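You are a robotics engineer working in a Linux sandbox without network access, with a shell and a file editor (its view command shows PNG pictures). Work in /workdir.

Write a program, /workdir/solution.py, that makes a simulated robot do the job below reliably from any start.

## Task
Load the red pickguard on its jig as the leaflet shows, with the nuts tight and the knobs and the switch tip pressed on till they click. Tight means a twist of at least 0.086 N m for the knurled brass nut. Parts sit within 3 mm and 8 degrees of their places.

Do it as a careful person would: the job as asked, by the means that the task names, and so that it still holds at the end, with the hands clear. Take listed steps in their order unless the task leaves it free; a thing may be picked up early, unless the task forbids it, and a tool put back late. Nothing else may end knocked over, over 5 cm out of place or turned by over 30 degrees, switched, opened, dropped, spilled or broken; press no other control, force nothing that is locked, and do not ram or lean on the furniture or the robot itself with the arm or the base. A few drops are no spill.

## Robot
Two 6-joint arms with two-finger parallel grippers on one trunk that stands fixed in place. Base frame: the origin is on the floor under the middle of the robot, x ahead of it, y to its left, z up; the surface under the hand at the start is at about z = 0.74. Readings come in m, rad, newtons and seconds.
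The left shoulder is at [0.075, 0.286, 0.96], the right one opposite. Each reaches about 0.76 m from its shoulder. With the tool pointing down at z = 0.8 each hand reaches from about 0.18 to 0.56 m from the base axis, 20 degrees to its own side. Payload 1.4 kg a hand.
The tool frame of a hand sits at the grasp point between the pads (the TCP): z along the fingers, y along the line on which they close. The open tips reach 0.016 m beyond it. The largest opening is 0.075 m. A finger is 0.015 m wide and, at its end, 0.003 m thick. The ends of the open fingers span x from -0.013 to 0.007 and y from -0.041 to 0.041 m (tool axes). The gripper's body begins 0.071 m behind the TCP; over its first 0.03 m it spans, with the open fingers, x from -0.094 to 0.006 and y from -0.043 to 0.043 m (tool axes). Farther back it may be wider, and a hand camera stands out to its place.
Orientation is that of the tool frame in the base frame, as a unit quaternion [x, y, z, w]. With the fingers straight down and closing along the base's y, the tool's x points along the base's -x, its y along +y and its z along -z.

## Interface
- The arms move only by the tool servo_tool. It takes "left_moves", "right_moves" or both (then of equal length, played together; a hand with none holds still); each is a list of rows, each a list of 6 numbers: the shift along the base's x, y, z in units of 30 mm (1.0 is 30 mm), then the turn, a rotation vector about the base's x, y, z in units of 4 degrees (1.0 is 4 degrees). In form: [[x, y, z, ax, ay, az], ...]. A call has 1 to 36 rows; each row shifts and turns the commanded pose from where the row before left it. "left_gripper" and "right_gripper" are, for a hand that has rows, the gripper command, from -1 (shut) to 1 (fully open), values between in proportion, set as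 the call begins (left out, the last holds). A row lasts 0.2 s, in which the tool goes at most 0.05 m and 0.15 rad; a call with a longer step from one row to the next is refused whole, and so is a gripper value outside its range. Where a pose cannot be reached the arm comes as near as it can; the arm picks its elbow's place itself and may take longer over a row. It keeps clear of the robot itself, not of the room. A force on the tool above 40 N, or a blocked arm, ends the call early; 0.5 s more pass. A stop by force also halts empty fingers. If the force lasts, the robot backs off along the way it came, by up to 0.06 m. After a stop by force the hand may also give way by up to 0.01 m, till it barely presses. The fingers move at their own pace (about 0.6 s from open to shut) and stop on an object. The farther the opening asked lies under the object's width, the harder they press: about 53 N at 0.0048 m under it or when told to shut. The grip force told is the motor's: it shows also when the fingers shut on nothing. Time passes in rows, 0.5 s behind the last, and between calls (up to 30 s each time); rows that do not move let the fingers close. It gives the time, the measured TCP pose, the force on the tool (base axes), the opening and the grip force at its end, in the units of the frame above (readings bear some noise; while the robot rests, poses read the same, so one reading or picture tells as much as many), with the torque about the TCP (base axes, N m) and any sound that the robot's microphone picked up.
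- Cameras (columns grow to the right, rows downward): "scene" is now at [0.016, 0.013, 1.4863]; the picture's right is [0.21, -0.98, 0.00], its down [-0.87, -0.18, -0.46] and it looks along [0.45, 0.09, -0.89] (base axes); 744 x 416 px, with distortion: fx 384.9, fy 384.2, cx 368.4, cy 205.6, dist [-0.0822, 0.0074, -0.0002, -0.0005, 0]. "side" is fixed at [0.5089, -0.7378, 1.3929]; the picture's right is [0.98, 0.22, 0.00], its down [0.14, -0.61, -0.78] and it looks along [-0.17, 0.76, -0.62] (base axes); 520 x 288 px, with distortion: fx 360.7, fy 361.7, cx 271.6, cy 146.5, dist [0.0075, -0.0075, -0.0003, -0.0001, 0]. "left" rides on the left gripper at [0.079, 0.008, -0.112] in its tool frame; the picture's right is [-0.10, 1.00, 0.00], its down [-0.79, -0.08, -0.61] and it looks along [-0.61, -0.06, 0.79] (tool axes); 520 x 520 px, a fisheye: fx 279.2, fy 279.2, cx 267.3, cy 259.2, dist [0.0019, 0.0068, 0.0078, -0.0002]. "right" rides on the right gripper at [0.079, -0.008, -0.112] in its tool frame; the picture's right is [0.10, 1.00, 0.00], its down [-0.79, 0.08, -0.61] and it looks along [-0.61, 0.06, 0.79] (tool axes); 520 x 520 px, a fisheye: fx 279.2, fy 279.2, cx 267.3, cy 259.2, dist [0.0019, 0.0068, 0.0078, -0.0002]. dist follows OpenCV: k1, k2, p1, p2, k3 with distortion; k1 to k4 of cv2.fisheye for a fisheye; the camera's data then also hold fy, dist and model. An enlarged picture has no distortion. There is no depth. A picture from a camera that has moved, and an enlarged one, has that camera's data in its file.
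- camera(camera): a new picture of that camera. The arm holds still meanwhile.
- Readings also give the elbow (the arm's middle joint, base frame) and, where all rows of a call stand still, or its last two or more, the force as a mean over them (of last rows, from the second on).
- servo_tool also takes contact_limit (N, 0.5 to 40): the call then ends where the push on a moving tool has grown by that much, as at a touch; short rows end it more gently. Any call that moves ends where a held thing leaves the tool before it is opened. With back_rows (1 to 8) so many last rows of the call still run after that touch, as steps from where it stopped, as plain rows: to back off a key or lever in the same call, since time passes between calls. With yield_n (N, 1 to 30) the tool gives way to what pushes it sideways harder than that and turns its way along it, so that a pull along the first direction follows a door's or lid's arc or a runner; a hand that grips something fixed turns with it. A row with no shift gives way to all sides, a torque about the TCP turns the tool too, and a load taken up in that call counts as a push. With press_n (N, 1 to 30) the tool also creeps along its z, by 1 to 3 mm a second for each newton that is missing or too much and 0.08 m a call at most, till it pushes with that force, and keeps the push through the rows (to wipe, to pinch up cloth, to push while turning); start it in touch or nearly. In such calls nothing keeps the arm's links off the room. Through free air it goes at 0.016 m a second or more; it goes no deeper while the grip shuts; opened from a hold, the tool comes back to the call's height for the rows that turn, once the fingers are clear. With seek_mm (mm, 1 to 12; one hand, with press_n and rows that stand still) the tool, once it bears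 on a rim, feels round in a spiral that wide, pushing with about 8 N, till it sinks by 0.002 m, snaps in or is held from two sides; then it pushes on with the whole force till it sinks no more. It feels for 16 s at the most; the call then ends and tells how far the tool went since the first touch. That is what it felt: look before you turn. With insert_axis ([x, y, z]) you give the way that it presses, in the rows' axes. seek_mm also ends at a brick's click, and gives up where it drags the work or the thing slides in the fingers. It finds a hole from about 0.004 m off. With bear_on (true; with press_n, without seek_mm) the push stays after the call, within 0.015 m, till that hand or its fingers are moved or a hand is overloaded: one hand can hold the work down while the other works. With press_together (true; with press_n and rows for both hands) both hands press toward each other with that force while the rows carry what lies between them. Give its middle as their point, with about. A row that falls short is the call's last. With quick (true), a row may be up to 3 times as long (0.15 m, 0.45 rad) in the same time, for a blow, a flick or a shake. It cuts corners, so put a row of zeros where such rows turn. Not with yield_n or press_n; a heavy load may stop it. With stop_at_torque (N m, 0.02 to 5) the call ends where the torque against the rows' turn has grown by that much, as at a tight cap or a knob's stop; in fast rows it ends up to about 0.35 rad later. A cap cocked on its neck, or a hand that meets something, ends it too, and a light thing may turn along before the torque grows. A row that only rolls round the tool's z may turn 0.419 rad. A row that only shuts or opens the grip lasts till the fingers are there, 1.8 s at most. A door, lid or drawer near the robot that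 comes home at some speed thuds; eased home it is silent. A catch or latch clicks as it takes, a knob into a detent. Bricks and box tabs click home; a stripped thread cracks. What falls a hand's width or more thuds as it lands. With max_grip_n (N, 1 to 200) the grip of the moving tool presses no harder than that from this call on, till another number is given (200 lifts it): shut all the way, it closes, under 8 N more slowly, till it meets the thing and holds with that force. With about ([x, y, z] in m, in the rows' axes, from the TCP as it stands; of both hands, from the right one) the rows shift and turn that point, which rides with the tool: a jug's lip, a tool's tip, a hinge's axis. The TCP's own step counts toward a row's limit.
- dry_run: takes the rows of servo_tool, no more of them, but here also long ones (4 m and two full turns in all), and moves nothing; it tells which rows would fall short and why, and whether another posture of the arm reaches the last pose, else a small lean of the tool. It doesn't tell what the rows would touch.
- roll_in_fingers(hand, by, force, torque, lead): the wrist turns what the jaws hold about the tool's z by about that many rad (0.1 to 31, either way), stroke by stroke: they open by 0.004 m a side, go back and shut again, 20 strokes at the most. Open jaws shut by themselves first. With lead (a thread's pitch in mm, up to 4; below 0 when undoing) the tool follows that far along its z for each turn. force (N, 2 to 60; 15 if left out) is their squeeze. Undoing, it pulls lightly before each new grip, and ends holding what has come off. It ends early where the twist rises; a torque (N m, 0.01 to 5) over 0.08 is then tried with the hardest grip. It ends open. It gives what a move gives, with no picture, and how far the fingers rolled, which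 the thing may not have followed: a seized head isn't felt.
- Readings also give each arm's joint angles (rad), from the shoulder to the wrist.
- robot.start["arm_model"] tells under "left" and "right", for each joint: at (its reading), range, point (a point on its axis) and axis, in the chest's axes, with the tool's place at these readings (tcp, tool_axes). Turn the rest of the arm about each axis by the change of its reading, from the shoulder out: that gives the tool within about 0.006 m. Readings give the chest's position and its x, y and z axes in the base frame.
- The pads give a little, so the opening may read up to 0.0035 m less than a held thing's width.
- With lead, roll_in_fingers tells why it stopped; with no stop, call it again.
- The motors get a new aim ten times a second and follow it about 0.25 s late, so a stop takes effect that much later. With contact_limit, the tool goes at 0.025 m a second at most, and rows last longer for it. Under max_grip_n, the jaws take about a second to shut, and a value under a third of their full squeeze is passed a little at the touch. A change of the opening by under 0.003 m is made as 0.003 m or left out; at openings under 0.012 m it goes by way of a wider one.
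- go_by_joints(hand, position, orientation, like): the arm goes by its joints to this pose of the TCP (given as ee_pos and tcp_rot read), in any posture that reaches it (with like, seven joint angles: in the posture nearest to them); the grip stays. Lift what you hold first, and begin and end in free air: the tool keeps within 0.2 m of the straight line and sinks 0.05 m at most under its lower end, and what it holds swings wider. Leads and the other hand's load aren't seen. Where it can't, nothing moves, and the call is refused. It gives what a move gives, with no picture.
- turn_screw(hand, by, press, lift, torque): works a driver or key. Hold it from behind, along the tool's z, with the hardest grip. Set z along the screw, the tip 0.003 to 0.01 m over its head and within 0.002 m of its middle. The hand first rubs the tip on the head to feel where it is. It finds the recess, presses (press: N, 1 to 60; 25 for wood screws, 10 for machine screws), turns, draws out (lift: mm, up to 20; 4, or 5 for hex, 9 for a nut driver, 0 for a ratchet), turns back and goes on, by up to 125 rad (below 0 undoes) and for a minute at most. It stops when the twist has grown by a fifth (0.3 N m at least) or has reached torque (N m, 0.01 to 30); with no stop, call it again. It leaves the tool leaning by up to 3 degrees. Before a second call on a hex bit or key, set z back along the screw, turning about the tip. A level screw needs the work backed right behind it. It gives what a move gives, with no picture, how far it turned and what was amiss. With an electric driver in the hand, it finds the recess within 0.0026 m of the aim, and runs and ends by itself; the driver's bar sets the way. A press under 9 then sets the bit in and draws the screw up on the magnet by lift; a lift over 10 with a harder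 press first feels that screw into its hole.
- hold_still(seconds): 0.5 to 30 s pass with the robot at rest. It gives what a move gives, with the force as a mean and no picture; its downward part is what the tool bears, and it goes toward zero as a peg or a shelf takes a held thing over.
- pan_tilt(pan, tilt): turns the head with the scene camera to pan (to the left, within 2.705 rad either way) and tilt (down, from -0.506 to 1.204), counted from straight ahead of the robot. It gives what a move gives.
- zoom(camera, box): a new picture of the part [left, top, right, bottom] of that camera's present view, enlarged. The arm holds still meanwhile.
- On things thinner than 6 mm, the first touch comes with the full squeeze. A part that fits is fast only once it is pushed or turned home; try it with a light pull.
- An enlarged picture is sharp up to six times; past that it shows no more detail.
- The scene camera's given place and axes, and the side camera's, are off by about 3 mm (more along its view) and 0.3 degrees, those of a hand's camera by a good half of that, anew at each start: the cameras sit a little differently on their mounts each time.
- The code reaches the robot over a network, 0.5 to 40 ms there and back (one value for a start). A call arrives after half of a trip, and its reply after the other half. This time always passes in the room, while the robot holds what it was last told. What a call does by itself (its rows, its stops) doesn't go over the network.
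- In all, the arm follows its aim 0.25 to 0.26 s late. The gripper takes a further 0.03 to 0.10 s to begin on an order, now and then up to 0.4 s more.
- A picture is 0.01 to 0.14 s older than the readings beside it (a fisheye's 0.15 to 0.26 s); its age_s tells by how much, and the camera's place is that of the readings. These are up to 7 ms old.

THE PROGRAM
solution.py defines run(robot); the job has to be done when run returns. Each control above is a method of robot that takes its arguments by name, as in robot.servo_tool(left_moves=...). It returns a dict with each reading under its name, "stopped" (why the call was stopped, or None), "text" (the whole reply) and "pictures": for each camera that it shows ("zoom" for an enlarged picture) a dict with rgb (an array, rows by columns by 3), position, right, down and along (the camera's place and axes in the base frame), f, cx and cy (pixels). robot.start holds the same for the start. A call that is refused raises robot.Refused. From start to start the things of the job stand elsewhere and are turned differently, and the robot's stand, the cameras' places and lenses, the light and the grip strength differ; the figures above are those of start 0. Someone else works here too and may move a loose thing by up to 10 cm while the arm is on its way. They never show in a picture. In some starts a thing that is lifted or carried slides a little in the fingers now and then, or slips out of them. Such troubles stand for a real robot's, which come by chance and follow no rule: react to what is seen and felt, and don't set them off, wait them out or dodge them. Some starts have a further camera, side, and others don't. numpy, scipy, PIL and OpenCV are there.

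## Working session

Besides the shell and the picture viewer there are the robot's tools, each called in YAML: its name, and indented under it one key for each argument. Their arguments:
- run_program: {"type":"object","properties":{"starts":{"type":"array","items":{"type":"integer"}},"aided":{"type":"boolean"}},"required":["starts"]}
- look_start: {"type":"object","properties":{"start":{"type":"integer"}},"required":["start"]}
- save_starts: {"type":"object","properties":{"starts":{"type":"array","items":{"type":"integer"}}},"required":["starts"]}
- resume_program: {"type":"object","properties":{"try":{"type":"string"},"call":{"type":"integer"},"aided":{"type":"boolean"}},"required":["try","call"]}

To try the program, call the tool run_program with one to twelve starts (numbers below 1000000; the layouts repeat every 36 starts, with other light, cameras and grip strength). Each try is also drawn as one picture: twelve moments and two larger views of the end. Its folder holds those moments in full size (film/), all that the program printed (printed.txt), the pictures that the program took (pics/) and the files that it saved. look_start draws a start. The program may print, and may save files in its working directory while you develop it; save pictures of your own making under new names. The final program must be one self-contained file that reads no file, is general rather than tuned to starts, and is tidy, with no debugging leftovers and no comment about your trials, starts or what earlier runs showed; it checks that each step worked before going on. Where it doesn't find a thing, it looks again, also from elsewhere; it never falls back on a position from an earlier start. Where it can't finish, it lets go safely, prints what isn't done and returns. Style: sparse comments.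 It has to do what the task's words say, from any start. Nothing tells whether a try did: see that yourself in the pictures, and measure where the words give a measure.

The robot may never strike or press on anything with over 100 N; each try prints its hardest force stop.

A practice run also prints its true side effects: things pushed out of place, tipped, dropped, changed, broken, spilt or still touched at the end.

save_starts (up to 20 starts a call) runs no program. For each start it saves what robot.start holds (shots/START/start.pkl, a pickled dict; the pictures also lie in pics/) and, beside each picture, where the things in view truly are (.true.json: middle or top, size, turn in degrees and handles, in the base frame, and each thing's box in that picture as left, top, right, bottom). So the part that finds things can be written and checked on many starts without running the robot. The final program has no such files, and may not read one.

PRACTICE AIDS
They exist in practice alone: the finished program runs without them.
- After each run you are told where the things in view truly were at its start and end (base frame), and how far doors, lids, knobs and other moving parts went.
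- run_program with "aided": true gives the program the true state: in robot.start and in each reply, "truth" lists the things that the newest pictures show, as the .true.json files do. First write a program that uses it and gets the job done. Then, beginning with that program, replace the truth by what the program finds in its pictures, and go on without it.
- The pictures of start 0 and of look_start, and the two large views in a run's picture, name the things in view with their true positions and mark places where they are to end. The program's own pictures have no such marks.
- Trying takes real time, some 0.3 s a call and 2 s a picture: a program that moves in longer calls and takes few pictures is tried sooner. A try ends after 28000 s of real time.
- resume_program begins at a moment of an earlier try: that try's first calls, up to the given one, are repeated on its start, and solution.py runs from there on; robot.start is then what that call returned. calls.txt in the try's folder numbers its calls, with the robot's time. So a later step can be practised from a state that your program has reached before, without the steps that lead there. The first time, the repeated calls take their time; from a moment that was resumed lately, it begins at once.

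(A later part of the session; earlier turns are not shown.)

```bash
cd /workdir/dev && cat p6_arm.py p8_job.py
```

```text
FULL_OPENING = 0.075
STIFFNESS = np.array([80.0, 80.0, 80.0, 10.0, 10.0, 10.0])
SLACK = np.array([2.3, 0.7, 0.3, 0.3, 1.0, 0.5]) * 1e-3
MOST_LEAD = np.array([4, 8, 6, 30, 30, 15]) * 1e-3
# Calibration: joint offsets, the root's displacement, the camera's displacement, sag for each N m.
MODEL_MEAN = np.r_[np.zeros(18), 0, 0.7, 0.7, 5, 20, 0] * 1e-3
MODEL_SIGMA = np.r_[30, 30, 30, 60, 60, 60, 10, 10, 10, 12, 12, 12, 2, 2, 2, 3.5, 3.5, 3.5, 0.1, 0.5, 0.7, 4, 15, 0.1] * 1e-3


class Failed(Exception):
    pass


def eased(q0, q1, side, step=0.035, turn=0.11):
    """Joint values along a straight way in joint space, slow at both ends."""
    probes = [fk(side, q0 + (q1 - q0) * s) for s in np.linspace(0, 1, 7)]
    gaps = np.array([difference(a, b) for a, b in zip(probes, probes[1:])])
    n = 6 * max(np.linalg.norm(gaps[:, :3], axis=1).max() / step, np.linalg.norm(gaps[:, 3:], axis=1).max() / turn)
    speeds = np.ones(int(np.ceil(n)) + 2)
    speeds[[0, -1]], speeds[-2] = 0.3, 0.7
    return [q0 + (q1 - q0) * s for s in np.cumsum(speeds) / speeds.sum()]


class Arm:
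    """One arm: its readings, where they put the hand in the workplace, and moves that allow for friction."""

    def __init__(self, robot, side):
        self.robot, self.side = robot, side
        self.model, self.drift = MODEL_MEAN.copy(), np.eye(4)
        self.play, self.bias, self.drag = np.zeros(6), np.zeros(6), np.zeros(6)
        self.q, self.heard, self.stop, self.wood = None, "", None, None
        self.read(robot.start)
        self.aim, self.rest, self.lost = fk(side, self.q), self.q, True
        self.opening, self.calm, self.lead, self.wary = FULL_OPENING, True, np.zeros(6), 0.0

    def read(self, reply):
        j = np.array(reply[self.side + "_joint angles"])[[0, 1, 3, 4, 5, 6]] - [0, 0, 0, 0, PI / 2, 0]
        q = j * ([-1, 1, 1, 1, 1, 1] if self.side == "left" else [1, 1, 1, 1, -1, -1])
        T, J = fk(self.side, q), jacobian(self.side, q)
        turn = Rotation.from_quat(reply[self.side + "_tcp_rot"]).as_matrix() @ T[:3, :3].T
        miss = np.r_[reply[self.side + "_ee_pos"] - T[:3, 3], rotvec(turn)]
        spread = np.diag([0.01, 0.01, 0.01, 1.5, 1.5, 1.5])
        self.note(q + J.T @ np.linalg.solve(J @ J.T + spread, miss))
        self.width, self.twist = reply[self.side + "_width"], reply[self.side + "_moment"][2]
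        self.heard += reply.get("heard") or ""
        return reply

    def note(self, q):
        if self.q is not None:
            self.play = np.clip(self.play + q - self.q, -SLACK, SLACK)
        self.q = q

    def true_pose(self, q, play, model):
        bent = q - play + model[:6] + model[18:] * gravity_torque(self.side, q)
        return self.root(model) @ fk(self.side, bent)

    def root(self, model):
        return self.drift @ pose(ARM_ROOT[self.side]) @ nudge(model[6:12]) @ pose(-ARM_ROOT[self.side])

    def tool(self, q=None):
        return self.true_pose(self.q if q is None else q, self.play, self.model)

    def rough_joints(self, T):
        return ik(self.side, inv(self.root(self.model)) @ T) - self.model[:6] - self.model[18:] * [0, 9, 5, 0.5, 0, 0]

    def joints(self, T):
        q = ik(self.side, inv(self.root(self.model)) @ T) - self.model[:6]
        if not np.isfinite(q).all():
            raise Failed("a pose is out of reach")
        q = q - self.model[18:] * gravity_torque(self.side, q)
        return q + np.clip(self.play + q - self.q, -SLACK, SLACK)

    def friction(self, q):
        load = np.abs(gravity_torque(self.side, q))
        return np.array([3.0, 1.3 * load[1], 8.0, 3.5 + 5 * load[3], 5.0, 5.0]) * 1e-3 + self.drag

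    def resync(self):
        """Makes the commanded pose known again, and takes off any push."""
        self.aim, self.lost = fk(self.side, self.q + self.bias), False
        self.read(self.robot.go_by_joints(hand=self.side, position=self.aim[:3, 3].tolist(),
                                          orientation=Rotation.from_matrix(self.aim[:3, :3]).as_quat().tolist()))
        self.rest = self.q

    def rows(self, aims):
        rows = []
        for q in aims:
            T = fk(self.side, np.clip(q, JOINT_LOW + 0.002, JOINT_HIGH - 0.002))
            row = np.r_[(T[:3, 3] - self.aim[:3, 3]) / 0.03, rotvec(T[:3, :3] @ self.aim[:3, :3].T) / np.radians(4)]
            parts = int(max(norm(row[:3]) / 1.6, norm(row[3:]) / 2.1)) + 1
            rows += [(row.round(9) / parts).tolist()] * parts
            self.aim = T
        return rows

    def send(self, aims, still=0, **options):
        """Plays joint aims; tells whether all of them ran."""
        if self.lost:
            self.resync()
        rows, self.calm = self.rows(aims) + [[0.0] * 6] * still, still > 1 or not aims
        for i in range(0, len(rows), 36):
            reply = self.read(self.robot.servo_tool(**{self.side + "_moves": rows[i:i + 36]}, **options))
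            self.stop = reply["stopped"]
            if self.stop or any("out of reach" in key for key in reply):
                self.lost, self.wary = True, self.wary + 0.006 * ("robot's body" in reply["text"])
                return False
        return True

    def follow(self, path, push=None, still=0, **options):
        """Goes through these joint values, each joint led by its friction; push adds a force row by row."""
        if self.lost:
            self.resync()
        aims, before, start = [], self.q, self.q
        for i, q in enumerate(path):
            way = np.clip((q - before) / 0.0006, -1, 1) * (np.abs(path[-1] - start) + 4 * np.abs(q - before) > 0.002)
            aims.append(q + way * self.friction(q) + self.bias + (0 if push is None else push[i]))
            before = q
        for q in path[:-1]:
            self.note(q)
        done = self.send(aims, still, **options)
        self.rest, self.lead = self.q, np.zeros(6)
        if done and push is None and still > 1:
            self.learn(aims[-1], way, 0.08)
        return done

    def learn(self, aim, way, rate):
        miss = np.clip(aim - self.q - way * self.friction(self.q) - self.bias, -0.008, 0.008) * (np.abs(way) == 1)
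        self.bias = np.clip(self.bias + rate * miss, -0.02, 0.02)
        self.drag = np.clip(self.drag + rate * miss * way, -0.002, 0.008)

    def step(self, change, gain=0.45):
        """One small move of some joints, led further the longer they fall short; the others rest amid their friction."""
        way, before = np.sign(change), self.q
        self.send([np.where(way, self.q, self.rest) + change + way * 0.9 * self.friction(self.q) + self.bias + self.lead])
        self.rest = np.where(way, self.q, self.rest)
        short = np.abs(way) * np.clip(change - (self.q - before), -0.006, 0.006)
        self.lead = np.clip(self.lead + gain * short, -MOST_LEAD, MOST_LEAD)

    def line(self, T, step=0.012):
        A = self.tool()
        shift, turn = T[:3, 3] - A[:3, 3], rotvec(T[:3, :3] @ A[:3, :3].T)
        speeds = np.ones(int(max(norm(shift) / step, norm(turn) / 0.08)) + 2)
        speeds[-1] = 0.4
        return [self.joints(pose(A[:3, 3] + s * shift, rot(s * turn) @ A[:3, :3])) for s in np.cumsum(speeds) / speeds.sum()]

    def move(self, T, step=0.012, **options):
        if not self.follow(self.line(T, step), **options) or norm((self.tool() - T)[:3, 3]) > 0.012:
            raise Failed("the %s arm was stopped" % self.side)

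    def settle(self, goal, hold=np.eye(4), within=0.001, reach=0.02, rise=0.0, tries=6):
        """Small steps of shoulder and wrist till a frame held by the hand is at goal; gives what is left.

        reach weighs the heading. With rise, it stops that high, where the shoulder alone would carry it on to goal."""
        for attempt in range(tries + 1):
            P, J = self.tool() @ hold, jacobian(self.side, self.q, hold[:3, 3])
            miss = np.r_[goal[:3, 3] - P[:3, 3], rotvec(goal[:3, :3] @ P[:3, :3].T)[2] * (reach > 0)]
            slope = J[:2, 1] / J[2, 1] * (rise > 0)
            miss[:3] -= np.r_[slope * miss[2], -rise]
            error = max(norm(miss[:2]), abs(miss[3]) * reach)
            level = abs(miss[2]) < max(0.4 * rise, within)
            if (level and error < within) or attempt == tries:
                return error
            J = np.vstack([J[:2] - np.outer(slope, J[2]), J[2], J[5]])
            joints, aims = ([3, 4, 5], [0, 1, 3]) if level else ([1, 3, 4, 5], [0, 1, 2, 3])
            change = np.zeros(6)
            change[joints] = np.linalg.solve(J[np.ix_(aims, joints)], miss[aims])
            self.step(change * (np.abs(change) * [0, 0.5, 0, 0.25, 0.18, reach] > 0.5 * within))

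    def feel(self, goal, hold, reach, sink, tries=12):
        """Lowers a held frame lightly onto goal's level and slides it toward goal; tells whether it sank in."""
        for _ in range(tries):
            P, J = self.tool() @ hold, jacobian(self.side, self.q, hold[:3, 3])
            miss = np.r_[goal[:3, 3] - P[:3, 3], rotvec(goal[:3, :3] @ P[:3, :3].T)[2] * (reach > 0)]
            if miss[2] > sink:
                return True
            miss[:2] -= J[:2, 1] / J[2, 1] * min(miss[2], 0)
            change = np.zeros(6)
            change[3:] = np.linalg.solve(J[[0, 1, 5], 3:], miss[[0, 1, 3]])
            change *= np.abs(change) * [0, 0, 0, 0.25, 0.18, reach] > 0.00015
            change[1] = (miss[2] - sink - 0.001) / J[2, 1]
            self.step(change, 0.9)
        return goal[2, 3] - (self.tool() @ hold)[2, 3] > sink

    def bear(self, path, forces, point, still=0):
        """Follows a path while a point of the tool pushes down with these forces."""
        forces = np.broadcast_to(forces, len(path))
        return self.follow(path, [jacobian(self.side, q, point)[2] * -f / STIFFNESS for q, f in zip(path, forces)], still)

    def swing(self, T, axis, angle, force=0.0, step=0.14):
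        """Turns the tool from pose T about a vertical axis while it bears down; tells whether it got there."""
        speeds = np.ones(int(abs(angle) / step) + 1 + (abs(angle) > 0.5))
        speeds[[0, -1]] = 0.6
        path = [self.joints(turned(T, a, axis)) for a in angle * np.cumsum(speeds) / speeds.sum()]
        return self.bear(path, force, apply(inv(T), axis))

    def steady_twist(self):
        twists = [self.twist]
        for _ in range(3):
            self.send([], still=1)
            twists.append(self.twist)
        return np.mean(twists)

    def grip_options(self, opening):
        self.opening = float(np.clip(opening, 0, FULL_OPENING))
        return {self.side + "_gripper": 2 * self.opening / FULL_OPENING - 1}

    def grip(self, opening, **options):
        self.send([], still=1, **self.grip_options(opening), **options)

    def shut(self):
        """Closes gently first, so that a part that is met askew isn't flung away."""
        self.grip(0, max_grip_n=7)
        self.grip(0, max_grip_n=200)

    def picture(self, point, radius):
        """An enlarged picture of a ball round a point, with the camera's true pose."""
        if not self.calm:
            self.send([], still=1)
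        lens = self.lens()
        local = apply(inv(lens.T), point)
        half = float(np.clip(lens.f[0] * np.arctan2(radius, norm(local)), 42, 200))
        u, v = np.clip(lens.pixels(local), half, lens.w - half)
        reply = self.robot.zoom(camera=self.side, box=[u - half, v - half, u + half, v + half])
        if self.side + "_ee_pos" in reply:
            self.read(reply)
        view = View(reply["pictures"]["zoom"])
        view.arm, view.mount, view.width = self, inv(fk(self.side, self.q)) @ view.T, self.width
        view.q, view.play = self.q, self.play
        self.place_view(view)
        return view

    def mount_error(self, model):
        return pose(CAMERA_PLACE) @ nudge(model[12:18]) @ pose(-CAMERA_PLACE)

    def place_view(self, view):
        view.tool = self.true_pose(view.q, view.play, self.model)
        view.T = view.tool @ self.mount_error(self.model) @ view.mount

    def lens(self, tool=None):
        view = View(self.robot.start["pictures"][self.side])
        first = pose(self.robot.start[self.side + "_ee_pos"],
                     Rotation.from_quat(self.robot.start[self.side + "_tcp_rot"]).as_matrix())
        view.T = (self.tool() if tool is None else tool) @ self.mount_error(self.model) @ inv(first) @ view.T
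        return view

    def calibrate(self, sightings):
        """Fits the model to pictures: each gives a known pose as seen from the camera, and how sure that is."""
        def misses(model):
            out = [(model - MODEL_MEAN) / MODEL_SIGMA]
            for view, seen, anchor, weight in sightings:
                camera = self.true_pose(view.q, view.play, model) @ self.mount_error(model) @ view.mount
                out.append(weight @ difference(camera @ seen, anchor))
            return np.concatenate(out)

        self.model = least_squares(misses, self.model, x_scale=MODEL_SIGMA, loss="soft_l1", f_scale=2.0, max_nfev=8).x
        return float(np.sqrt(np.mean(misses(self.model) ** 2)))


CAMERA_PLACE = np.array([0.079, 0.0, -0.112])


# From the jig's middle: the bench's corners, and where other people's things and the wall stand, with their heights.
BENCH_LOW, BENCH_HIGH = np.array([-0.225, -0.425]), np.array([0.35, 0.4])
NEIGHBOURS = [((-1, 0.41), (1, 2), 0.02), ((0.04, 0.42), (1, 2), 0.09), ((0.16, 0.44), (1, 2), 0.27),
              ((-1, -2), (1, -0.43), 0.06), ((0.1, -2), (1, -0.422), 0.12), ((0.14, -2), (1, -0.58), 0.27),
              ((0.365, -2), (1, 2), 1.0)]

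# Each step: kind, where on the jig, and in mm the height of its base when home and where it first touches.
Step = namedtuple("Step", "kind spot seat entry")
STEPS = ([Step(COIL, spot, -8.0, 0.0) for spot in COIL_SPOTS] + [Step(COVER, spot, -5.0, 10.3) for spot in COIL_SPOTS]
         + [Step(POT, spot, -8.0, 0.0) for spot in POT_SPOTS] + [Step(SWITCH, SWITCH_SPOT, -24.0, 0.0)]
         + [Step(GUARD, (0, 0, 0), 5.0, 28.0)] + [Step(NUT, spot, 13.0, 28.0) for spot in POT_SPOTS]
         + [Step(KNOB, spot, 13.7, 28.0) for spot in POT_SPOTS] + [Step(TIP, SWITCH_SPOT, 13.5, 23.5)])
GUARD_TOP = 0.0073
TIGHT = 0.16


def above(T, height):
    return shifted(T, [0, 0, height])


class Bench:
    """What is known of the things on the bench, and the ways of looking at them."""

    def __init__(self, robot):
        self.robot = robot
        self.arms = [Arm(robot, side) for side in SIDES]
        self.active, self.load, self.hold, self.started, self.way_back = None, None, None, None, []
        self.loose, self.mounted, self.fixtures, self.gone, self.failures = [], [], {}, [], 0

    def things(self):
        return self.mounted + self.loose + list(self.fixtures.values())

    def relief(self, *without):
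        return Relief(self.ground, [thing for thing in self.things() if thing not in without and thing is not self.load])

    def missing(self):
        names = [step.kind.name for step in STEPS[len(self.mounted) - 1:]]
        for thing in self.loose:
            names.remove(thing.name)
< truncated lines 302-345 >
..._: JIG.shape.edges, 0.35, 2)[1]
            views = [self.scene_view(self.wide.project(apply(start, [dx, 0, 0])), 4.4) for dx in (-0.08, 0.08)]
            fit = fit_pose(views, lambda *_: JIG.shape.edges, start, start, [0.01] * 3 + [0.008, 0.008, 0.03], (16, 12, 8, 5, 3, 2.5))
            if fit.support > 0.4:
                break
        else:
            raise Failed("the jig is not in view")
        self.wood = wood_tone(self.wide, Thing(JIG, fit.pose))
        self.lay_out(flat_pose(*fit.pose[:2, 3], JIG_TOP, yaw_of(fit.pose)))
        self.scene_error = self.jig.pose @ inv(fit.pose)

    def lay_out(self, T):
        self.jig.pose, self.mounted = T, [self.jig]
        self.low, self.high = T[:2, 3] + BENCH_LOW, T[:2, 3] + BENCH_HIGH
        self.ground = np.full(MAP_SIZE, TABLE, np.float32)
        for low, high, height in NEIGHBOURS:
            (x0, y0), (x1, y1) = np.maximum(map_cells(T[:2, 3] + [low, high]), 0)
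            self.ground[x0:x1, y0:y1] = TABLE + height

    def bench_views(self):
        """Enlarged pictures from the head that together show the whole bench."""
        wide = self.scene_view()
        grid = np.mgrid[self.low[0]:self.high[0] + 0.04:0.02, self.low[1] - 0.03:self.high[1] + 0.04:0.02].reshape(2, -1).T
        uv = wide.project(raised(grid[grid[:, 0] > SLAB_HIGH[0] + 0.02], TABLE))
        tile, views = np.array([wide.w, wide.h]) / 4 - 14, []
        for row in np.arange(uv[:, 1].min(), uv[:, 1].max(), tile[1]):
            band = uv[(uv[:, 1] > row - 8) & (uv[:, 1] < row + tile[1] + 8), 0]
            views += [self.scene_view(np.array([column, row]) + tile / 2) for column in np.arange(band.min(), band.max(), tile[0])]
        return views

    def find_large(self, flat, kind, place, turns, reach):
        thing = Thing(kind, self.jig.pose @ pose(place))
        tries = [turned(thing.pose, a, thing.pose[:3, 3]) for a in turns]
        thing.pose = best_shift(flat, tries, lambda view, T: visible_edges(view, thing, T, self.things()), reach, 2)[1]
        fit = fit_thing(flat, thing, self.things(), world_prior(thing.pose, [0.005, 0.005, 0.0005], [0.002, 0.002, 0.05]), (6, 4, 2.5, 2.5))
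        thing.pose = fit.pose
        return thing, fit.support

    def survey(self):
        """Finds all that is not on the jig anew, with the head's camera."""
        self.park()
        views, known = self.bench_views(), self.loose
        self.loose = [self.started] if self.started else []
        flat = level_view(views, TABLE, self.low - 0.03, self.high + 0.05, 0.001)
        for name in ("leaflet", "bar"):
            self.fixtures.pop(name, None)
        if GUARD.name in self.missing():
            guard, support = self.find_large(flat, GUARD, (0, 0.15, -0.0085), np.arange(-20, 21) * 0.03, 0.3)
            if support > 0.4:
                self.loose.append(guard)
                self.fixtures["stand"] = Thing(STAND, guard.pose)
        self.fixtures["leaflet"] = self.find_large(flat, LEAFLET, (0.18, 0, -0.03), np.arange(-8, 9) * 0.02, 0.16)[0]
        bar, support = self.find_large(flat, BAR, (-0.12, -0.24, -0.03), np.arange(0, PI, 0.04), 0.15)
        if support > 0.3:
            self.fixtures["bar"] = bar
        self.search(views, self.low, self.high, self.wood)
        self.loose = [thing for thing in self.loose if thing.kind is GUARD or not thing.near(self.gone, 0.005)]
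        for thing in known:
            twin = next((other for other in self.loose if other.name == thing.name and thing.near([other], 0.004)), None)
            if twin and thing.kind is NUT_UPSIDE_DOWN:
                twin.become(thing.kind, thing.pose)
            out_of_sight = thing.seat is not None or self.hidden(apply(thing.pose, thing.shape.corners)).mean() > 0.2
            if out_of_sight and thing.name in self.missing() and not thing.near(self.loose, 0.015):
                self.loose.append(thing)
        for thing in self.loose if known else ():
            thing.unsure = not thing.near([old for old in known if old.kind is thing.kind and not old.unsure], 0.004)

    def hidden(self, pts):
        """Which points the head can't see."""
        eye = self.wide.T[:3, 3]
        return np.any([SLAB.hides(eye, pts)] + [thing.shape.hides(apply(inv(thing.pose), eye), apply(inv(thing.pose), pts))
                                               for thing in [self.jig, *self.fixtures.values()]], 0)

    def search(self, views, low, high, wood):
        for support in [None] + [thing for thing in self.things() if thing.name in TOPS]:
            corners = np.array([low, high]) if support is None else apply(support.pose, support.shape.corners)[:, :2]
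            start, end = np.maximum(low, corners.min(0)), np.minimum(high, corners.max(0))
            if self.missing() and (end - start > 0.01).all():
                self.loose += find_parts(views, start, end, self.missing(), self.things(), wood, support)

    def viewpoints(self, arm, points, line):
        """For each point a random tool pose whose camera sees it along line, and which of these poses are safe."""
        tools = random_tools(len(points), 0.9)
        turns, distances = tools[:, :3, :3], np.linspace(0.2, 0.3, len(points))
        tools[:, :3, 3] = points - np.einsum("nij,nj->ni", turns, CAMERA_PLACE + np.outer(distances, line))
        q = arm.rough_joints(tools)
        keep = np.flatnonzero((joint_margin(q) > 0.12) & (q[:, 2] > 0.9) & (turns[:, 2] @ line < -0.55))
        clear = self.relief().room(tools[keep], FULL_OPENING, 25) > 0.04
        return tools, keep[clear & (body_gap(arm, tools[keep], FULL_OPENING) > 0.03)]

    def go_over(self, point, slant=0.05):
        """Brings a hand's camera over a point, as nearly at this slant as it gets; gives that arm, if there is one."""
        line, options = unit(np.array([-0.26, 0, 0.97])), []
        for arm in self.arms:
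            tools, keep = self.viewpoints(arm, np.tile(point, (4000, 1)), line)
            costs = (np.abs(np.arccos(-tools[keep, 2, :3] @ line) - slant)
                     + 0.05 * np.abs(arm.rough_joints(tools[keep])[:, 5]) + 0.15 * (arm is not self.active))
            options += [(cost, arm, T) for cost, T in zip(costs, tools[keep])]
        if options:
            _, arm, T = min(options, key=lambda option: option[0])
            arm.drift = np.eye(4)
            self.travel(arm, T, FULL_OPENING)
            return arm

    def look_round(self, name=None):
        """Looks for missing parts with the hands' cameras where the head can't see; for a named one, everywhere."""
        relief, patch, places = self.relief(), np.mgrid[-0.05:0.06:0.02, -0.06:0.07:0.02, 0:1].reshape(3, -1).T, []
        for x in np.linspace(self.low[0] + 0.055, self.high[0] - 0.06, 4):
            for y in np.linspace(self.low[1] + 0.07, self.high[1] - 0.07, 6):
                pts = patch + [x, y, TABLE]
                if np.mean(relief.height(pts, 1) < TABLE + 0.05) > 0.3:
                    places.append((np.mean(self.hidden(pts) & (relief.height(pts, 1) < TABLE + 0.002)) < 0.15, y > 0.1, x, y))
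        if name and self.gone and self.gone[-1].name == name:
            places.append((False, -1, *self.gone[-1].centre()[:2]))
        for plain, _, x, y in sorted(places):
            enough = any(thing.name == name for thing in self.loose) if name else plain or not self.missing()
            if enough:
                return
            point = np.array([x, y, TABLE])
            if arm := self.go_over(point):
                self.search([arm.picture(point, 0.125)], np.maximum(self.low, point[:2] - 0.1),
                            np.minimum(self.high, point[:2] + 0.1), arm.wood)

    def fit_mounted(self, view, point, shift, turn, reach=0.0, reaches=(18, 12, 8, 5, 3, 2.5)):
        """Fits the jig with what is on it to a picture; the pose that it gives is that of point."""
        frame = start = pose(point)
        samples = np.vstack([carried(visible_edges(view, thing, thing.pose, self.things()), inv(frame) @ thing.pose)
                             for thing in self.mounted])
        if reach:
            tries = [above(turned(frame, a, point), h) for a in np.arange(-2, 3) * turn / 2 for h in (-0.7 * reach, 0, 0.7 * reach)]
            start = best_shift(view, tries, lambda *_: samples, 2.2 * reach, 4)[1]
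        return fit_pose([view], lambda *_: samples, frame if start is None else start, frame, [shift] * 3 + [turn] * 3, reaches)

    def calibrate(self, arm):
        """Looks at the jig from many sides to learn where this arm's hand truly is."""
        points = self.jig.pose[:3, 3] + np.random.default_rng(2).uniform([-0.1, -0.07, 0], [0.06, 0.07, 0], (3000, 3))
        tools, keep = self.viewpoints(arm, points, np.array([-0.48, 0, 0.88]))
        q = arm.rough_joints(tools)
        chosen = [keep[np.abs(q[keep, 4:]).sum(1).argmin()]]
        while len(chosen) < 9:
            gaps = np.linalg.norm((q[keep, None] - q[chosen]) * [3, 1.5, 1, 1, 1, 0.7], axis=-1).min(1)
            chosen.append(keep[gaps.argmax()])
        sightings, good, woods, here = [], [], [], q[chosen[0]]
        while chosen:
            i = chosen.pop(int(np.abs(q[chosen] - here).max(1).argmin()))
            here = q[i]
            try:
                self.travel(arm, tools[i], FULL_OPENING)
            except Failed:
                continue
            view, sure = arm.picture(points[i], 0.12), len(good) >= 4
            fit = self.fit_mounted(view, points[i], 0.03, 0.03 if sure else 0.11, 0.006 if sure else 0.018)
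            if fit.support > 0.45 and fit.count > 80:
                spread = np.linalg.inv(fit.info + np.eye(6)) + np.diag([0.0003] * 3 + [0.0015] * 3) ** 2
                sightings.append((fit.support, view, inv(view.T) @ fit.pose, pose(points[i]), np.linalg.inv(np.linalg.cholesky(spread))))
                good = [seen[1:] for seen in sightings if seen[0] > 0.8 * max(seen[0] for seen in sightings)]
                woods.append(wood_tone(view, self.jig))
                misfit = arm.calibrate(good)
        if len(good) < 5 or misfit > 2.5:
            raise Failed("the %s hand's camera can't make out the jig" % arm.side)
        arm.wood = np.median(woods, 0)

    def match(self, view, thing, kind, reach, span):
        """The best fit of a kind near where a thing is known to be, turned by up to span."""
        others, step = [other for other in self.things() if other is not thing], min(0.003 / kind.shape.radius, 0.26)
        trial = Thing(kind, thing.pose if kind is thing.kind else flat_pose(*thing.centre()[:2], self.level(thing), yaw_of(thing.pose)))
        turns = np.arange(-int(span / step), int(span / step) + 1) * step if kind is not POT else [0]
        starts = [best_shift(view, [turned(trial.pose, a, trial.centre()) for a in group],
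                             lambda view, T: visible_edges(view, trial, T, others), reach)
                  for group in np.array_split(turns, int(np.ceil(len(turns) / max(3, len(turns) / 8))))]
        starts = [trial.pose] + [T for _, T in sorted(starts, key=lambda pair: -pair[0])[:3] if T is not None]
        fit = max((fit_thing(view, trial, others, world_prior(T, [0.005, 0.005, 0.0015], [0.008, 0.008, 0.1]), (10, 7, 5, 3, 2.5), T)
                   for T in starts), key=lambda fit: fit.support)
        if kind is POT:
            trial.pose = by_its_board(view, Thing(POT, fit.pose), others, PI)
            return fit_thing(view, trial, others, world_prior(trial.pose, [0.001] * 3, [0.008, 0.008, 0.02]), (4, 3, 2.5))
        return fit

    def level(self, thing):
        return apply(thing.pose, thing.shape.corners)[:, 2].min()

    def see_loose(self, arm, thing, reach=0.014):
        """Looks at a thing under the hand and corrects its pose."""
        view = arm.picture(thing.centre(), thing.shape.radius + reach + 0.006)
        fit = self.match(view, thing, thing.kind, reach, 0.1 * (thing.kind.period > 0))
        if fit.support < 0.37:
            self.forget(thing)
        thing.pose = fit.pose

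    def inspect(self, thing, reach=0.014):
        """Looks at a thing from above, where it shows best whether it stands or lies, and which way round."""
        thing.unsure = False
        if arm := self.go_over(thing.centre()):
            view = arm.picture(thing.centre(), thing.shape.radius + reach + 0.012)
            kinds = [thing.kind] + [kind for kind in PARTS + FALLEN + OVERTURNED if part_name(kind) == thing.name and kind.shape is not thing.shape]
            fits = [(self.match(view, thing, kind, reach, kind.period / 2), kind) for kind in kinds]
            fair = 0.7 * max(fit.support for fit, _ in fits)
            fit, kind = max(fits, key=lambda pair: (pair[0].support - fair) * pair[0].count)
            if fit.support < 0.37 or colour_misfit(view, Thing(kind, fit.pose), arm.wood) > 16:
                self.forget(thing)
            thing.become(kind, fit.pose)

    def forget(self, thing):
        self.loose.remove(thing)
        self.gone.append(thing)
        self.started = None if thing is self.started else self.started
        raise Failed("the %s is not where it was" % thing.name)

    def see_held(self, view, wide=False):
        """Corrects where the part lies in the fingers."""
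        thing, frame = self.load, view.tool @ pose((0, 0, 0.01))
        if view.width < 0.003:
            raise Failed("the %s has slipped out" % thing.name)
        inner = inv(frame) @ view.tool @ self.hold

        def edges(view, T):
            return carried(visible_edges(view, thing, T @ inner, self.things()), inner)

        fit = fit_pose([view], edges, frame, frame, [0.0007] * 3 + [0.02] * 3, (18, 13, 9, 6, 4, 2.5) if wide else (8, 5, 3, 2.5))
        thing.pose = fit.pose @ inner
        self.hold = inv(view.tool) @ thing.pose
        return fit

    def refit(self, view, thing):
        """Corrects the place and heading of a part that stands on the jig, within the play that it has there."""
        sigma = world_prior(thing.pose, [0.0005, 0.0005, 0.00005], [0.0005, 0.0005, 0.02])
        fit = fit_thing(view, thing, self.things(), sigma, (6, 4, 3, 2.5))
        if fit.support > 0.4 and fit.count > 50 and norm(fit.pose[:2, 3] - thing.seat[:2, 3]) < 0.0015:
            thing.pose = fit.pose

    def sight(self, arm, point, radius, target=None, wide=False):
        """One picture that ties the hand to the jig, and the held part to the hand."""
        view = arm.picture(point, radius)
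        if self.load:
            self.load.pose = view.tool @ self.hold
        fit = self.fit_mounted(view, point, 0.002, 0.004)
        if fit.support < 0.3:
            fit = self.fit_mounted(view, point, 0.004, 0.004, 0.004)
        if fit.support < 0.3:
            raise Failed("the jig can't be made out")
        arm.drift = pose(point) @ inv(fit.pose) @ arm.drift
        arm.place_view(view)
        if self.load:
            self.see_held(view, wide)
        if target:
            self.refit(view, target)
        return view
```

```bash
cd /workdir/dev && cat p9_job.py p9z_run.py
```

```text
class Job(Bench):
    """The handling of the parts."""

    def free_spots(self, kind, relief, turns, count=16):
        pts = np.mgrid[self.low[0] + 0.035:self.high[0] - 0.15:0.01, self.low[1] + 0.075:self.high[1] - 0.07:0.01].reshape(2, -1).T
        cells = map_cells(pts)
        room = cv2.distanceTransform((relief.heights < TABLE + 0.002).astype(np.uint8), cv2.DIST_L2, 5)[cells[:, 0], cells[:, 1]] * CELL
        room = np.minimum(room, 0.06) * (pts[:, 0] > SLAB_HIGH[0] + 0.05) - np.linalg.norm(kind.shape.corners[:, :2], axis=1).max()
        spots = []
        while room.max() > 0.005 and len(spots) < count:
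            spots.append(pts[room.argmax()])
            room[np.linalg.norm(pts - spots[-1], axis=1) < 0.07] = 0
        return np.array([flat_pose(x, y, TABLE, a) for x, y in spots for a in turns]).reshape(-1, 4, 4)

    def plan(self, thing, step, seat, *without):
        """The next carry that brings a part nearer to its seat; one that lies is first stood up."""
        kind, relief = thing.kind, self.relief(thing, self.beneath(seat), *without)
        span = 2 * PI if kind.upright else kind.period or 0.1
        spots = self.free_spots(kind, relief, np.arange(0, span, max(span, PI) / 12))
        if kind.upright:
            tilts, lowered = np.radians([0, 8, 15, 24]), 0.0015
            leaning = [pose((0, 0, -(kind.upright.shape.corners @ R[2]).min() - lowered), R)
                       for R in (rot(tilt * unit(rotvec(kind.rest[:3, :3]))) for tilt in tilts)]
            places = self.free_spots(kind.upright, relief, np.arange(0, 2 * PI, PI / 9), 9)
            goals = (places[:, None] @ leaning).reshape(-1, 4, 4) @ inv(kind.rest)
        else:
            lowered = -max(0.0, 1 - step.seat - min(grip.tips for grip in kind.grips)) * MM
            goals = np.array([seat @ pose((0, 0, -lowered), rot_z(a)) for a in np.arange(0, 2 * PI - 0.01, kind.period or PI / 12)])

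        def last(arm, grasps):
            if kind is NUT:
                return 0.4 * np.maximum(1.2 - np.nan_to_num(arm.rough_joints(goals[:, None] @ grasps.poses)[..., 5]), 0)
            return np.tile(4 * tilts ** 2, len(places))[:, None] if kind.upright else np.zeros((1, 1))

        for awkward in (False, True):
            if leg := plan_legs(self.arms, self.grasps(kind, awkward), thing.pose, goals, spots, relief, last):
                return leg._replace(goal=above(leg.goal, lowered * leg.final))

    def grasps(self, kind, awkward):
        """After a failure the costs are stirred, so that another grasp gets its turn."""
        grasps = grasps_of(kind, awkward)
        stir = np.random.default_rng(self.failures).uniform(0, 0.25 * self.failures, len(grasps.costs))
        return grasps._replace(costs=grasps.costs + stir - stir.min())

    def plan_direct(self, thing, goals, *without):
        return plan_legs(self.arms, self.grasps(thing.kind, True), thing.pose, goals, [], self.relief(thing, *without))

    def grasp(self, leg, thing):
        """Tells whether the fingers took hold of the part; not if it lies otherwise than was planned for."""
        arm, planned = leg.arm, thing.pose
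        arm.drift = np.eye(4)
        self.travel(arm, above(thing.pose @ leg.grasp, HOVER), gape(leg.width))
        self.see_loose(arm, thing)
        if (np.abs(difference(planned, thing.pose)) > [0.008] * 3 + [0.2] * 3).any():
            return False
        T = thing.pose @ leg.grasp
        if leg.width > 0.06:
            clear = apply(thing.pose, thing.shape.corners)[:, 2].max() - hand_in(T[None], 0)[0, :, 2].min() + 0.004
            arm.move(above(T, clear))
            arm.settle(above(T, clear))
            self.see_loose(arm, thing, 0.005)
            T = thing.pose @ leg.grasp
            arm.settle(above(T, clear), within=0.0007)
        arm.move(above(T, 0.004), 0.008)
        arm.move(T)
        arm.settle(T)
        arm.shut()
        if not min(leg.width - 0.004, 0.008 if leg.cost >= 2 else 1) < arm.width < leg.width + 0.003:
            raise Failed("the fingers did not close on the %s" % thing.name)
        hold = inv(arm.tool()) @ thing.pose
        self.load, self.hold = thing, shifted(hold, [0, inv(leg.grasp)[1, 3] - hold[1, 3], 0])
        return True

    def pick(self, leg, thing):
        arm = leg.arm
        if self.grasp(leg, thing):
            arm.move(above(arm.tool(), HOVER), still=2)
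            view = arm.picture(apply(arm.tool() @ self.hold, thing.shape.centre), thing.shape.radius + 0.008)
            self.see_held(view, True)
            if thing.kind is POT:
                self.hold = inv(view.tool) @ by_its_board(view, thing, [], 0.4)
        return self.load is thing

    def let_go(self, arm):
        if self.load:
            self.load.pose = arm.tool() @ self.hold
        arm.follow([arm.q])
        arm.grip(arm.width + 0.011)
        self.load = None
        arm.move(above(arm.tool(), HOVER), 0.008, still=2)

    def set_down(self, arm, goal):
        thing = self.load
        self.travel(arm, above(goal, HOVER) @ inv(self.hold))
        arm.move(above(goal, 0.003) @ inv(self.hold), 0.008)
        arm.follow(arm.line(above(goal, -0.002) @ inv(self.hold), 0.003))
        self.let_go(arm)
        thing.pose = flat_pose(*thing.pose[:2, 3], goal[2, 3] if thing.kind is GUARD else TABLE, yaw_of(thing.pose))

    def put_aside(self, arm):
        """Takes the held part up and puts it on a free spot; the pickguard goes back on its stand."""
        arm.move(above(arm.tool(), HOVER), 0.006)
        if self.load.kind is GUARD:
            return self.set_down(arm, self.fixtures["stand"].pose)
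        relief = self.relief()
        spots = self.free_spots(self.load.kind, relief, np.arange(0, 2 * PI, PI / 12))
        costs = ease(arm, spots @ inv(self.hold), gape(arm.width), relief) if len(spots) else [np.inf]
        if not np.isfinite(min(costs)):
            raise Failed("there is no room to put the %s down" % self.load.name)
        self.set_down(arm, spots[np.argmin(costs)])

    def stand_up(self, arm, goal):
        thing, kind, self.hold = self.load, self.load.kind, self.hold @ self.load.kind.rest
        thing.become(kind.upright, thing.pose @ kind.rest)
        self.set_down(arm, goal @ kind.rest)
        self.inspect(thing)

    def carry_over(self, leg):
        thing = self.load
        self.set_down(leg.arm, leg.goal)
        if leg.cost >= 1:
            self.inspect(thing, 0.025)

    def slide(self, thing):
        """Draws a part over the bench with the shut fingers behind it; where they catch it only slightly, they bear down."""
        arm, T, depth, shift = plan_slide(self.arms, thing, self.relief(thing), self.low[0])
        planned, force, arm.drift = thing.centre(), 3.0 * (depth < 0.006), np.eye(4)
        self.travel(arm, above(T, HOVER), 0.0)
        self.see_loose(arm, thing)
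        T = shifted(T, thing.centre() - planned)
        arm.move(above(T, 0.003), 0.008)
        arm.bear([arm.joints(T)] * 3, np.linspace(0, force, 3), FINGERTIP)
        for stage in np.linspace(0, 1.1, 3 * int(norm(shift) / 0.015) + 4)[1:].reshape(-1, 3):
            if arm.lost or (apply(arm.tool(), FINGERTIP) - apply(T, FINGERTIP))[2] < -0.007:
                break
            arm.bear([arm.joints(shifted(T, s * shift)) for s in stage], force, FINGERTIP)
        thing.pose = shifted(thing.pose, 0.8 * (arm.tool() - T)[:3, 3] * [1, 1, 0])
        arm.move(above(arm.tool(), HOVER), 0.008)
        self.inspect(thing, 0.03)

    def make_way(self, thing, step, seat):
        """Moves another part that is in the way of this one, or else slides this one to where it can be grasped."""
        def gap(other):
            return min(norm(other.centre() - point) for point in (thing.centre(), seat[:3, 3]))

        for other in sorted((other for other in self.loose if other is not thing and other.kind is not GUARD), key=gap)[:4]:
            if self.plan(thing, step, seat, other):
                spots = self.free_spots(other.kind, self.relief(), np.arange(0, 2 * PI, PI / 6), 8)
                if len(spots) and (leg := self.plan_direct(other, spots)):
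                    return self.pick(leg, other) and self.carry_over(leg)
        self.slide(thing)

    def descend(self, arm, level, force):
        """Straight down till the part's base is at this level, with a push."""
        T = arm.tool()
        depth = (T @ self.hold)[2, 3] - level
        path = [arm.joints(above(T, -d)) for d in np.linspace(0, depth, int(abs(depth) / 0.003) + 3)[1:]]
        if not arm.bear(path, np.linspace(0, force, len(path)), self.hold[:3, 3], 2):
            raise Failed("the %s arm was stopped" % arm.side)

    def beneath(self, seat):
        """The part that one with this seat goes onto."""
        near = [thing for thing in self.mounted[1:] if thing.kind is not GUARD and norm(thing.pose[:2, 3] - seat[:2, 3]) < 0.005]
        return near[0] if near else None

    def insert(self, arm, step):
        """Brings the held part into its pocket or onto the part beneath."""
        thing, depth, target = self.load, (step.entry - step.seat) * MM, self.beneath(self.load.seat)
        relative = inv(target.seat) @ thing.seat if target else None
        reach, radius = thing.shape.radius if thing.kind.period else 0.0, thing.shape.radius + 0.035
        goal, sunk = above(thing.seat, depth), 0.0
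        self.travel(arm, above(goal, 0.02) @ inv(self.hold))
        arm.move(above(goal, 0.009) @ inv(self.hold), still=2)
        self.sight(arm, goal[:3, 3], radius, target, True)
        for attempt, offset in enumerate(np.repeat([0, 0.6, -0.6, 1.3, -1.3], 2) * MM):
            if attempt or thing.pose[2, 2] < np.cos(0.04):
                arm.move(above(goal, 0.005) @ inv(self.hold))
            arm.settle(goal, self.hold, 0.0008, reach, 0.003)
            view = self.sight(arm, goal[:3, 3], radius, target)
            thing.seat = target.pose @ relative if target else thing.seat
            goal = above(thing.seat, depth)
            # A part that rested on the rim but seemed lower is that much nearer to the camera than it looks.
            ray = (goal - view.T)[:3, 3]
            aim = shifted(goal, unit(ray * [1, 1, 0]) * offset - attempt % 2 * np.clip(sunk, -0.002, 0.002) * ray / ray[2])
            arm.settle(aim, self.hold, 0.0004, reach, 0.002, 8)
            if arm.feel(aim, self.hold, reach, 0.002) or thing.kind is TIP:
                self.sink(arm)
            drift = arm.drift
            self.sight(arm, goal[:3, 3], radius)
            if thing.kind is not NUT:
                arm.drift = drift
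            sunk = goal[2, 3] - thing.pose[2, 3]
            if sunk > min(0.6 * depth, depth - 0.0035) or self.clicked():
                return
        raise Failed("the %s does not go into its place" % thing.name)

    def sink(self, arm):
        """Takes a part that has found its way on down. The tip needs a push; a pot is turned to and fro till its lugs go in."""
        kind, level, point = self.load.kind, self.load.seat[2, 3], self.hold[:3, 3]
        if kind is TIP:
            return self.push(arm, (4, 8, 12))
        self.descend(arm, *((level + 0.002, 0.0) if kind is NUT else (level - 0.001, 1.5)))
        T = above(arm.tool(), -0.002)
        for angle in (0.04, 0.08, -0.04, -0.08, -0.12, -0.16, 0.12, 0.16):
            if kind is POT and (arm.tool() @ self.hold)[2, 3] > level + 0.003:
                arm.bear(arm.line(turned(T, angle, apply(T, point))), 2.0, point, 1)

    def clicked(self):
        return any(word in arm.heard for arm in self.arms for word in ("snap", "click"))

    def push(self, arm, forces):
        for force in forces:
            if not self.clicked():
                self.descend(arm, (arm.tool() @ self.hold)[2, 3] - 0.002, force)

    def press(self, arm):
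        """Pushes the held part on, harder and harder, till it clicks."""
        self.push(arm, (5, 9, 13, 17, 21, 25 + 2 * self.failures))
        self.let_go(arm)
        if not self.clicked():
            raise Failed("the %s does not click" % self.started.name)

    def start_nut(self, arm):
        """Sets the held nut on its thread and gives it its first turn."""
        nut, seat = self.load, self.load.seat
        arm.feel(above(seat, -0.002), self.hold, 0.0, 0.002, 6)
        P, angles = arm.tool() @ self.hold, -0.07 * np.arange(1, 50)
        T = flat_pose(*seat[:2, 3], P[2, 3], yaw_of(P)) @ inv(self.hold)
        tools = np.array([turned(T, a, seat[:3, 3]) for a in angles])
        free = np.isfinite(ease(arm, tools, 0.029, self.relief(self.beneath(seat)), 0.006)) & (joint_margin(arm.rough_joints(tools)) > 0.07)
        arm.swing(T, np.r_[seat[:2, 3], P[2, 3]], angles[max(0, np.r_[free, False].argmin() - 1)], 4.0)
        self.let_go(arm)
        nut.pose = seat

    def tighten(self, nut):
        """Turns a nut that is on its thread stroke by stroke, the last ones in short parts, till the twist rises.

        Tells whether it did. A nut that lies on the pickguard and still turns freely is upside down."""
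        axis = np.r_[nut.seat[:2, 3], JIG_TOP + GUARD_TOP + 0.002]
        arm, first, angle = longest_stroke(self.arms, axis, 0.029, self.relief(nut, self.beneath(nut.seat)), self.active, self.failures)
        self.travel(arm, above(first, HOVER), 0.027)
        arm.move(above(first, 0.003))
        parts, earlier = int(np.ceil(angle / 0.42)), []
        for stroke in range(int(60 / angle) + 2):
            if stroke < 2 or stroke % 2:
                arm.settle(first, reach=0.0)
                view = self.sight(arm, axis, 0.04)
                fits = [fit_thing(view, nut, self.things(), [0.0004, 0.0004, 0.0015] + [0.01] * 3, (9, 5, 3), above(nut.seat, h))
                        for h in (0, -0.003, -0.0057)]
                nut.pose = max(fits, key=lambda fit: fit.support).pose
            arm.settle(first, within=0.0007, reach=0.0)
            arm.grip(0)
            if not 0.011 < arm.width < 0.017:
                raise Failed("the fingers did not close on the nut")
            T, twists = above(first, (arm.tool() - first)[2, 3]), np.full(parts, 0.1)
            if (stroke + 1) * angle < 22 and nut.pose[2, 3] > JIG_TOP + GUARD_TOP + 0.002:
                arm.swing(T, axis, -angle, 4.0)
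            else:
                usual = np.median(earlier, 0) if len(earlier) > 1 else twists.copy()
                for i in range(parts):
                    if not arm.swing(turned(T, -i * angle / parts, axis), axis, -angle / parts, 4.0):
                        break
                    twists[i] = arm.twist
                    if arm.twist > usual[i] + TIGHT and arm.steady_twist() > usual[i] + TIGHT:
                        self.let_go(arm)
                        return True
                earlier.append(twists)
            arm.follow([arm.q])
            arm.grip(0.027)
            back = wrap(yaw_of(first) - yaw_of(arm.tool()) - angle / 2) + angle / 2
            arm.swing(above(turned(first, -back, axis), 0.002), axis, back)
        arm.move(above(arm.tool(), HOVER), 0.008, still=2)
        self.started = None
        if nut.pose[2, 3] < JIG_TOP + GUARD_TOP + 0.002:
            nut.become(NUT_UPSIDE_DOWN, pose(nut.pose[:3, 3], rot_z(PI)))
        return False

    def lay_guard(self, arm):
        seat = self.load.seat
        point, inner = apply(seat, [-0.04, 0.02, 0.02]), pose((-0.03, -0.02, 0))
        self.travel(arm, above(seat, 0.045) @ inv(self.hold))
        self.sight(arm, point, 0.2, wide=True)
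        for height, within in ((0.034, 0.001), (0.027, 0.0006), (0.017, 0.0006), (0.012, 0.0004)):
            arm.move(above(seat, height) @ inv(self.hold), 0.004, still=2)
            self.sight(arm, point, 0.2)
            arm.settle(above(seat, height) @ inner, self.hold @ inner, within, 0.1)
            self.sight(arm, point, 0.2)
        arm.move(above(seat, -0.002) @ inv(self.hold), 0.002, still=2)
        self.sight(arm, point, 0.2)

    def check_seated(self):
        """Looks at the part that was just let go, and counts it as done if it sits in its place."""
        thing = self.started
        seat = thing.pose = thing.seat if thing.kind is not NUT else pose(np.r_[thing.seat[:2, 3], JIG_TOP + GUARD_TOP])
        view = self.sight(self.active, seat[:3, 3], thing.shape.radius + 0.035)
        fit = fit_thing(view, thing, self.things(), [0.001, 0.001, 0.002] + [0.03] * 3, (14, 9, 5, 3, 2.5))
        miss = difference(seat, fit.pose)
        if fit.support < 0.3 or norm(miss[:3]) > 0.0025 or norm(miss[3:5]) > 0.08:
            thing.pose = fit.pose
            raise Failed("the %s does not sit in its place" % thing.name)
        thing.pose = above(seat, miss[2] * (not thing.kind.period or thing.kind is GUARD))
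        self.refit(view, thing)
        self.loose.remove(thing)
        self.mounted.append(thing)
        self.started = None

    def mount(self, arm, step, seat):
        thing, self.load.seat = self.load, seat
        for each in self.arms:
            each.heard = ""
        if step.kind is GUARD:
            self.lay_guard(arm)
        else:
            self.insert(arm, step)
        self.started = thing
        if step.kind is NUT:
            self.start_nut(arm)
            if not self.tighten(thing):
                return
        elif step.kind in (KNOB, TIP):
            self.press(arm)
        else:
            self.let_go(arm)
        self.check_seated()

    def resume(self, step):
        """Looks how a part stands that was left at its seat, and finishes it; else it is to be picked up again."""
        thing, seat = self.started, self.started.seat
        view = self.sight(self.go_over(seat[:3, 3], 0.5), seat[:3, 3], thing.shape.radius + 0.035)
        starts = [above(seat, h * MM) for h in np.arange(-6 * (step.kind is NUT), step.entry - step.seat + 2, 3)]
        fit = max((fit_thing(view, thing, self.things(), [0.002, 0.002, 0.002, 0.1, 0.1, 0.05], (14, 9, 6, 4, 2.5), T) for T in starts),
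                  key=lambda fit: fit.support)
        if fit.support < 0.37:
            self.forget(thing)
        thing.pose, miss = fit.pose, difference(seat, fit.pose)
        on_post = norm(miss[:2]) < 0.002 and miss[2] < 0.006
        if on_post and step.kind is NUT:
            if not self.tighten(thing):
                return
        elif on_post and step.kind in (KNOB, TIP):
            thing.pose = above(seat, miss[2])
            leg = self.plan_direct(thing, thing.pose[None], self.beneath(seat))
            if not (leg and self.grasp(leg, thing)):
                raise Failed("the %s can't be pressed on" % thing.name)
            self.press(leg.arm)
        elif norm(miss[:3]) > 0.0025 or norm(miss[3:5]) > 0.08:
            self.started = None
            return
        self.check_seated()

    def do(self, step):
        seat = self.jig.pose @ flat_pose(step.spot[0] * MM, step.spot[1] * MM, step.seat * MM, np.radians(step.spot[2]))
        done, handled = len(self.mounted), self.started
        if self.started:
            self.resume(step)
        for _ in range(14):
            if len(self.mounted) > done:
                return
            parts = sorted((thing for thing in self.loose if thing.name == step.kind.name),
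                           key=lambda thing: (thing is not handled, thing.pose[0, 3]))
            if not parts:
                raise Failed("the %s is not to be found" % step.kind.name)
            plans = ((thing, self.plan(thing, step, seat)) for thing in parts)
            thing, leg = next((pair for pair in plans if pair[1]), (parts[0], None))
            if thing is not handled and thing.kind is not GUARD and (self.failures or thing.unsure):
                self.inspect(thing)
            elif leg is None:
                self.make_way(thing, step, seat)
            elif self.pick(leg, thing):
                if not leg.final:
                    self.carry_over(leg)
                elif thing.kind.upright:
                    self.stand_up(leg.arm, leg.goal)
                else:
                    self.mount(leg.arm, step, leg.goal)
            handled = thing
        if len(self.mounted) == done:
            raise Failed("the %s can't be brought to the jig" % step.kind.name)

    def free_hand(self):
        """Puts down what the hand still holds, and takes the hand up."""
        arm, thing = self.active, self.load
        if arm is None:
            return
        slipped = arm.width < 0.004 or "left the tool" in str(arm.stop)
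        arm.resync()
        if thing and slipped:
            self.load, thing.pose = None, arm.tool() @ self.hold
            if thing.seat is not None and norm((thing.pose - thing.seat)[:2, 3]) < 0.01:
                self.started = thing
            elif thing is not self.started:
                self.loose.remove(thing)
        if self.load and thing is not self.started:
            self.put_aside(arm)
        elif self.load or slipped or arm.opening < 0.001 or self.relief().room(arm.tool()[None], arm.width)[0] < 0.015:
            self.let_go(arm)

    def withdraw(self):
        for way_out in (self.free_hand, lambda: self.load and self.let_go(self.active), self.park):
            try:
                way_out()
            except (Failed, self.robot.Refused) as failure:
                print("Trouble:", failure)

    def prepare(self):
        for arm in self.arms:
            arm.follow(eased(arm.q, PARKED[arm.side], arm.side))
        self.find_jig()
        self.survey()
        for arm in self.arms:
            self.calibrate(arm)
        self.look_round()

    def work(self):
        self.prepare()
        while len(self.mounted) <= len(STEPS):
            step = STEPS[len(self.mounted) - 1]
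            try:
                if self.failures:
                    self.free_hand()
                    if not self.started:
                        self.survey()
                        self.look_round(step.kind.name)
                self.do(step)
                self.failures = self.arms[0].wary = self.arms[1].wary = 0
            except (Failed, self.robot.Refused) as failure:
                print("Trouble:", failure)
                self.failures += 1
                if self.failures > 6:
                    raise
        self.park()


def run(robot):
    job = Job(robot)
    try:
        job.work()
        print("Done: the pickguard is loaded.")
    except (Failed, robot.Refused) as failure:
        print("Stopped:", failure)
        job.withdraw()
        print("Not done:", ", ".join(step.kind.name for step in STEPS[max(len(job.mounted) - 1, 0):]) or "parking the arm")
```

```bash
cd /workdir/dev && sed -n 34,82p p8_job.py; cat tr.sh; ./tr.sh 038_start83 90 110 260
```

```text
    def relief(self, *without):
        return Relief(self.ground, [thing for thing in self.things() if thing not in without and thing is not self.load])

    def missing(self):
        names = [step.kind.name for step in STEPS[len(self.mounted) - 1:]]
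        for thing in self.loose:
            names.remove(thing.name)
        return names

    def park(self):
        arm = self.active
        if arm:
            arm.drift = np.eye(4)
            try:
                path = route(arm, PARKED[arm.side], self.relief(), arm.opening)
            except Failed:
                arm.follow(self.way_back)
                path = route(arm, PARKED[arm.side], self.relief(), arm.opening)
            if not arm.follow(path):
                raise Failed("the %s arm was stopped on its way" % arm.side)
            self.active = None

    def travel(self, arm, T, opening=None):
        if self.active is not arm:
            self.park()
            self.active = arm
        load = apply(self.hold, self.load.shape.corners) if self.load else None
        widest = arm.width if self.load else max(arm.opening, opening or 0)
        path = route(arm, arm.joints(T), self.relief(), widest, load)
        self.way_back = path[::-1] + [arm.q]
        if not arm.follow(path, still=3, **({} if opening is None else arm.grip_options(opening))):
            raise Failed("the %s arm was stopped on its way" % arm.side)

    def scene_view(self, middle=None, zoom=4.0):
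        if middle is None:
            view = self.wide = View(self.robot.camera(camera="scene")["pictures"]["scene"])
        else:
            size = np.array([self.wide.w, self.wide.h])
            middle = np.clip(middle, size / zoom / 2, size - size / zoom / 2)
            frame = np.r_[middle - size / zoom / 2, middle + size / zoom / 2]
            view = View(self.robot.zoom(camera="scene", box=frame.tolist())["pictures"]["zoom"])
        view.T = self.scene_error @ view.T
        return view

    def find_jig(self):
        self.jig, self.scene_error = Thing(JIG, flat_pose(0.45, 0.1, JIG_TOP, 0)), np.eye(4)
        for pan in (0.15, -0.3, 0.6):
            self.robot.pan_tilt(pan=pan, tilt=1.05)
#!/bin/bash
# tr.sh RUN FROM TO [width]
awk -v a=$2 -v b=$3 '$1>=a && $1<=b' /workdir/runs/$1/trace.txt | sed -E 's/ +/ /g; s/, /,/g; s/^([0-9]+) [0-9]+ /\1 /' | cut -c1-${4:-170}
92 settle (4) err 0.3 at [1.4,-0.4,2.8] [0.2,-0.4,-0.2]
94 feel True 0.1,0.1,-0.7 -0.3,0.3,-2.0 [0.4,0.1,-0.2]
95 descend (1) f 1.5 above -0.4 z -9.4 F [-0.6,-0.3,3.5] 
96 fit fit_mounted sup 0.84 n 155 [0.2,0.3,-1.2] [0.0,0.0,-0.0]
96 fit see_held sup 0.70 n 96 [0.3,0.3,-0.1] [-0.2,0.1,0.1]
96 sight (1) part-point [-0.6,-0.4,-8.3] 0.1
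98 grip (1) 16.2
99 FAILED Failed('the left arm was stopped')
99 PRINT Trouble: the left arm was stopped
102 grip (1) 16.5
103 PRINT Trouble: the left arm was stopped
106 grip (1) 16.5
107 PRINT Trouble: the left arm was stopped
110 grip (1) 16.5
```

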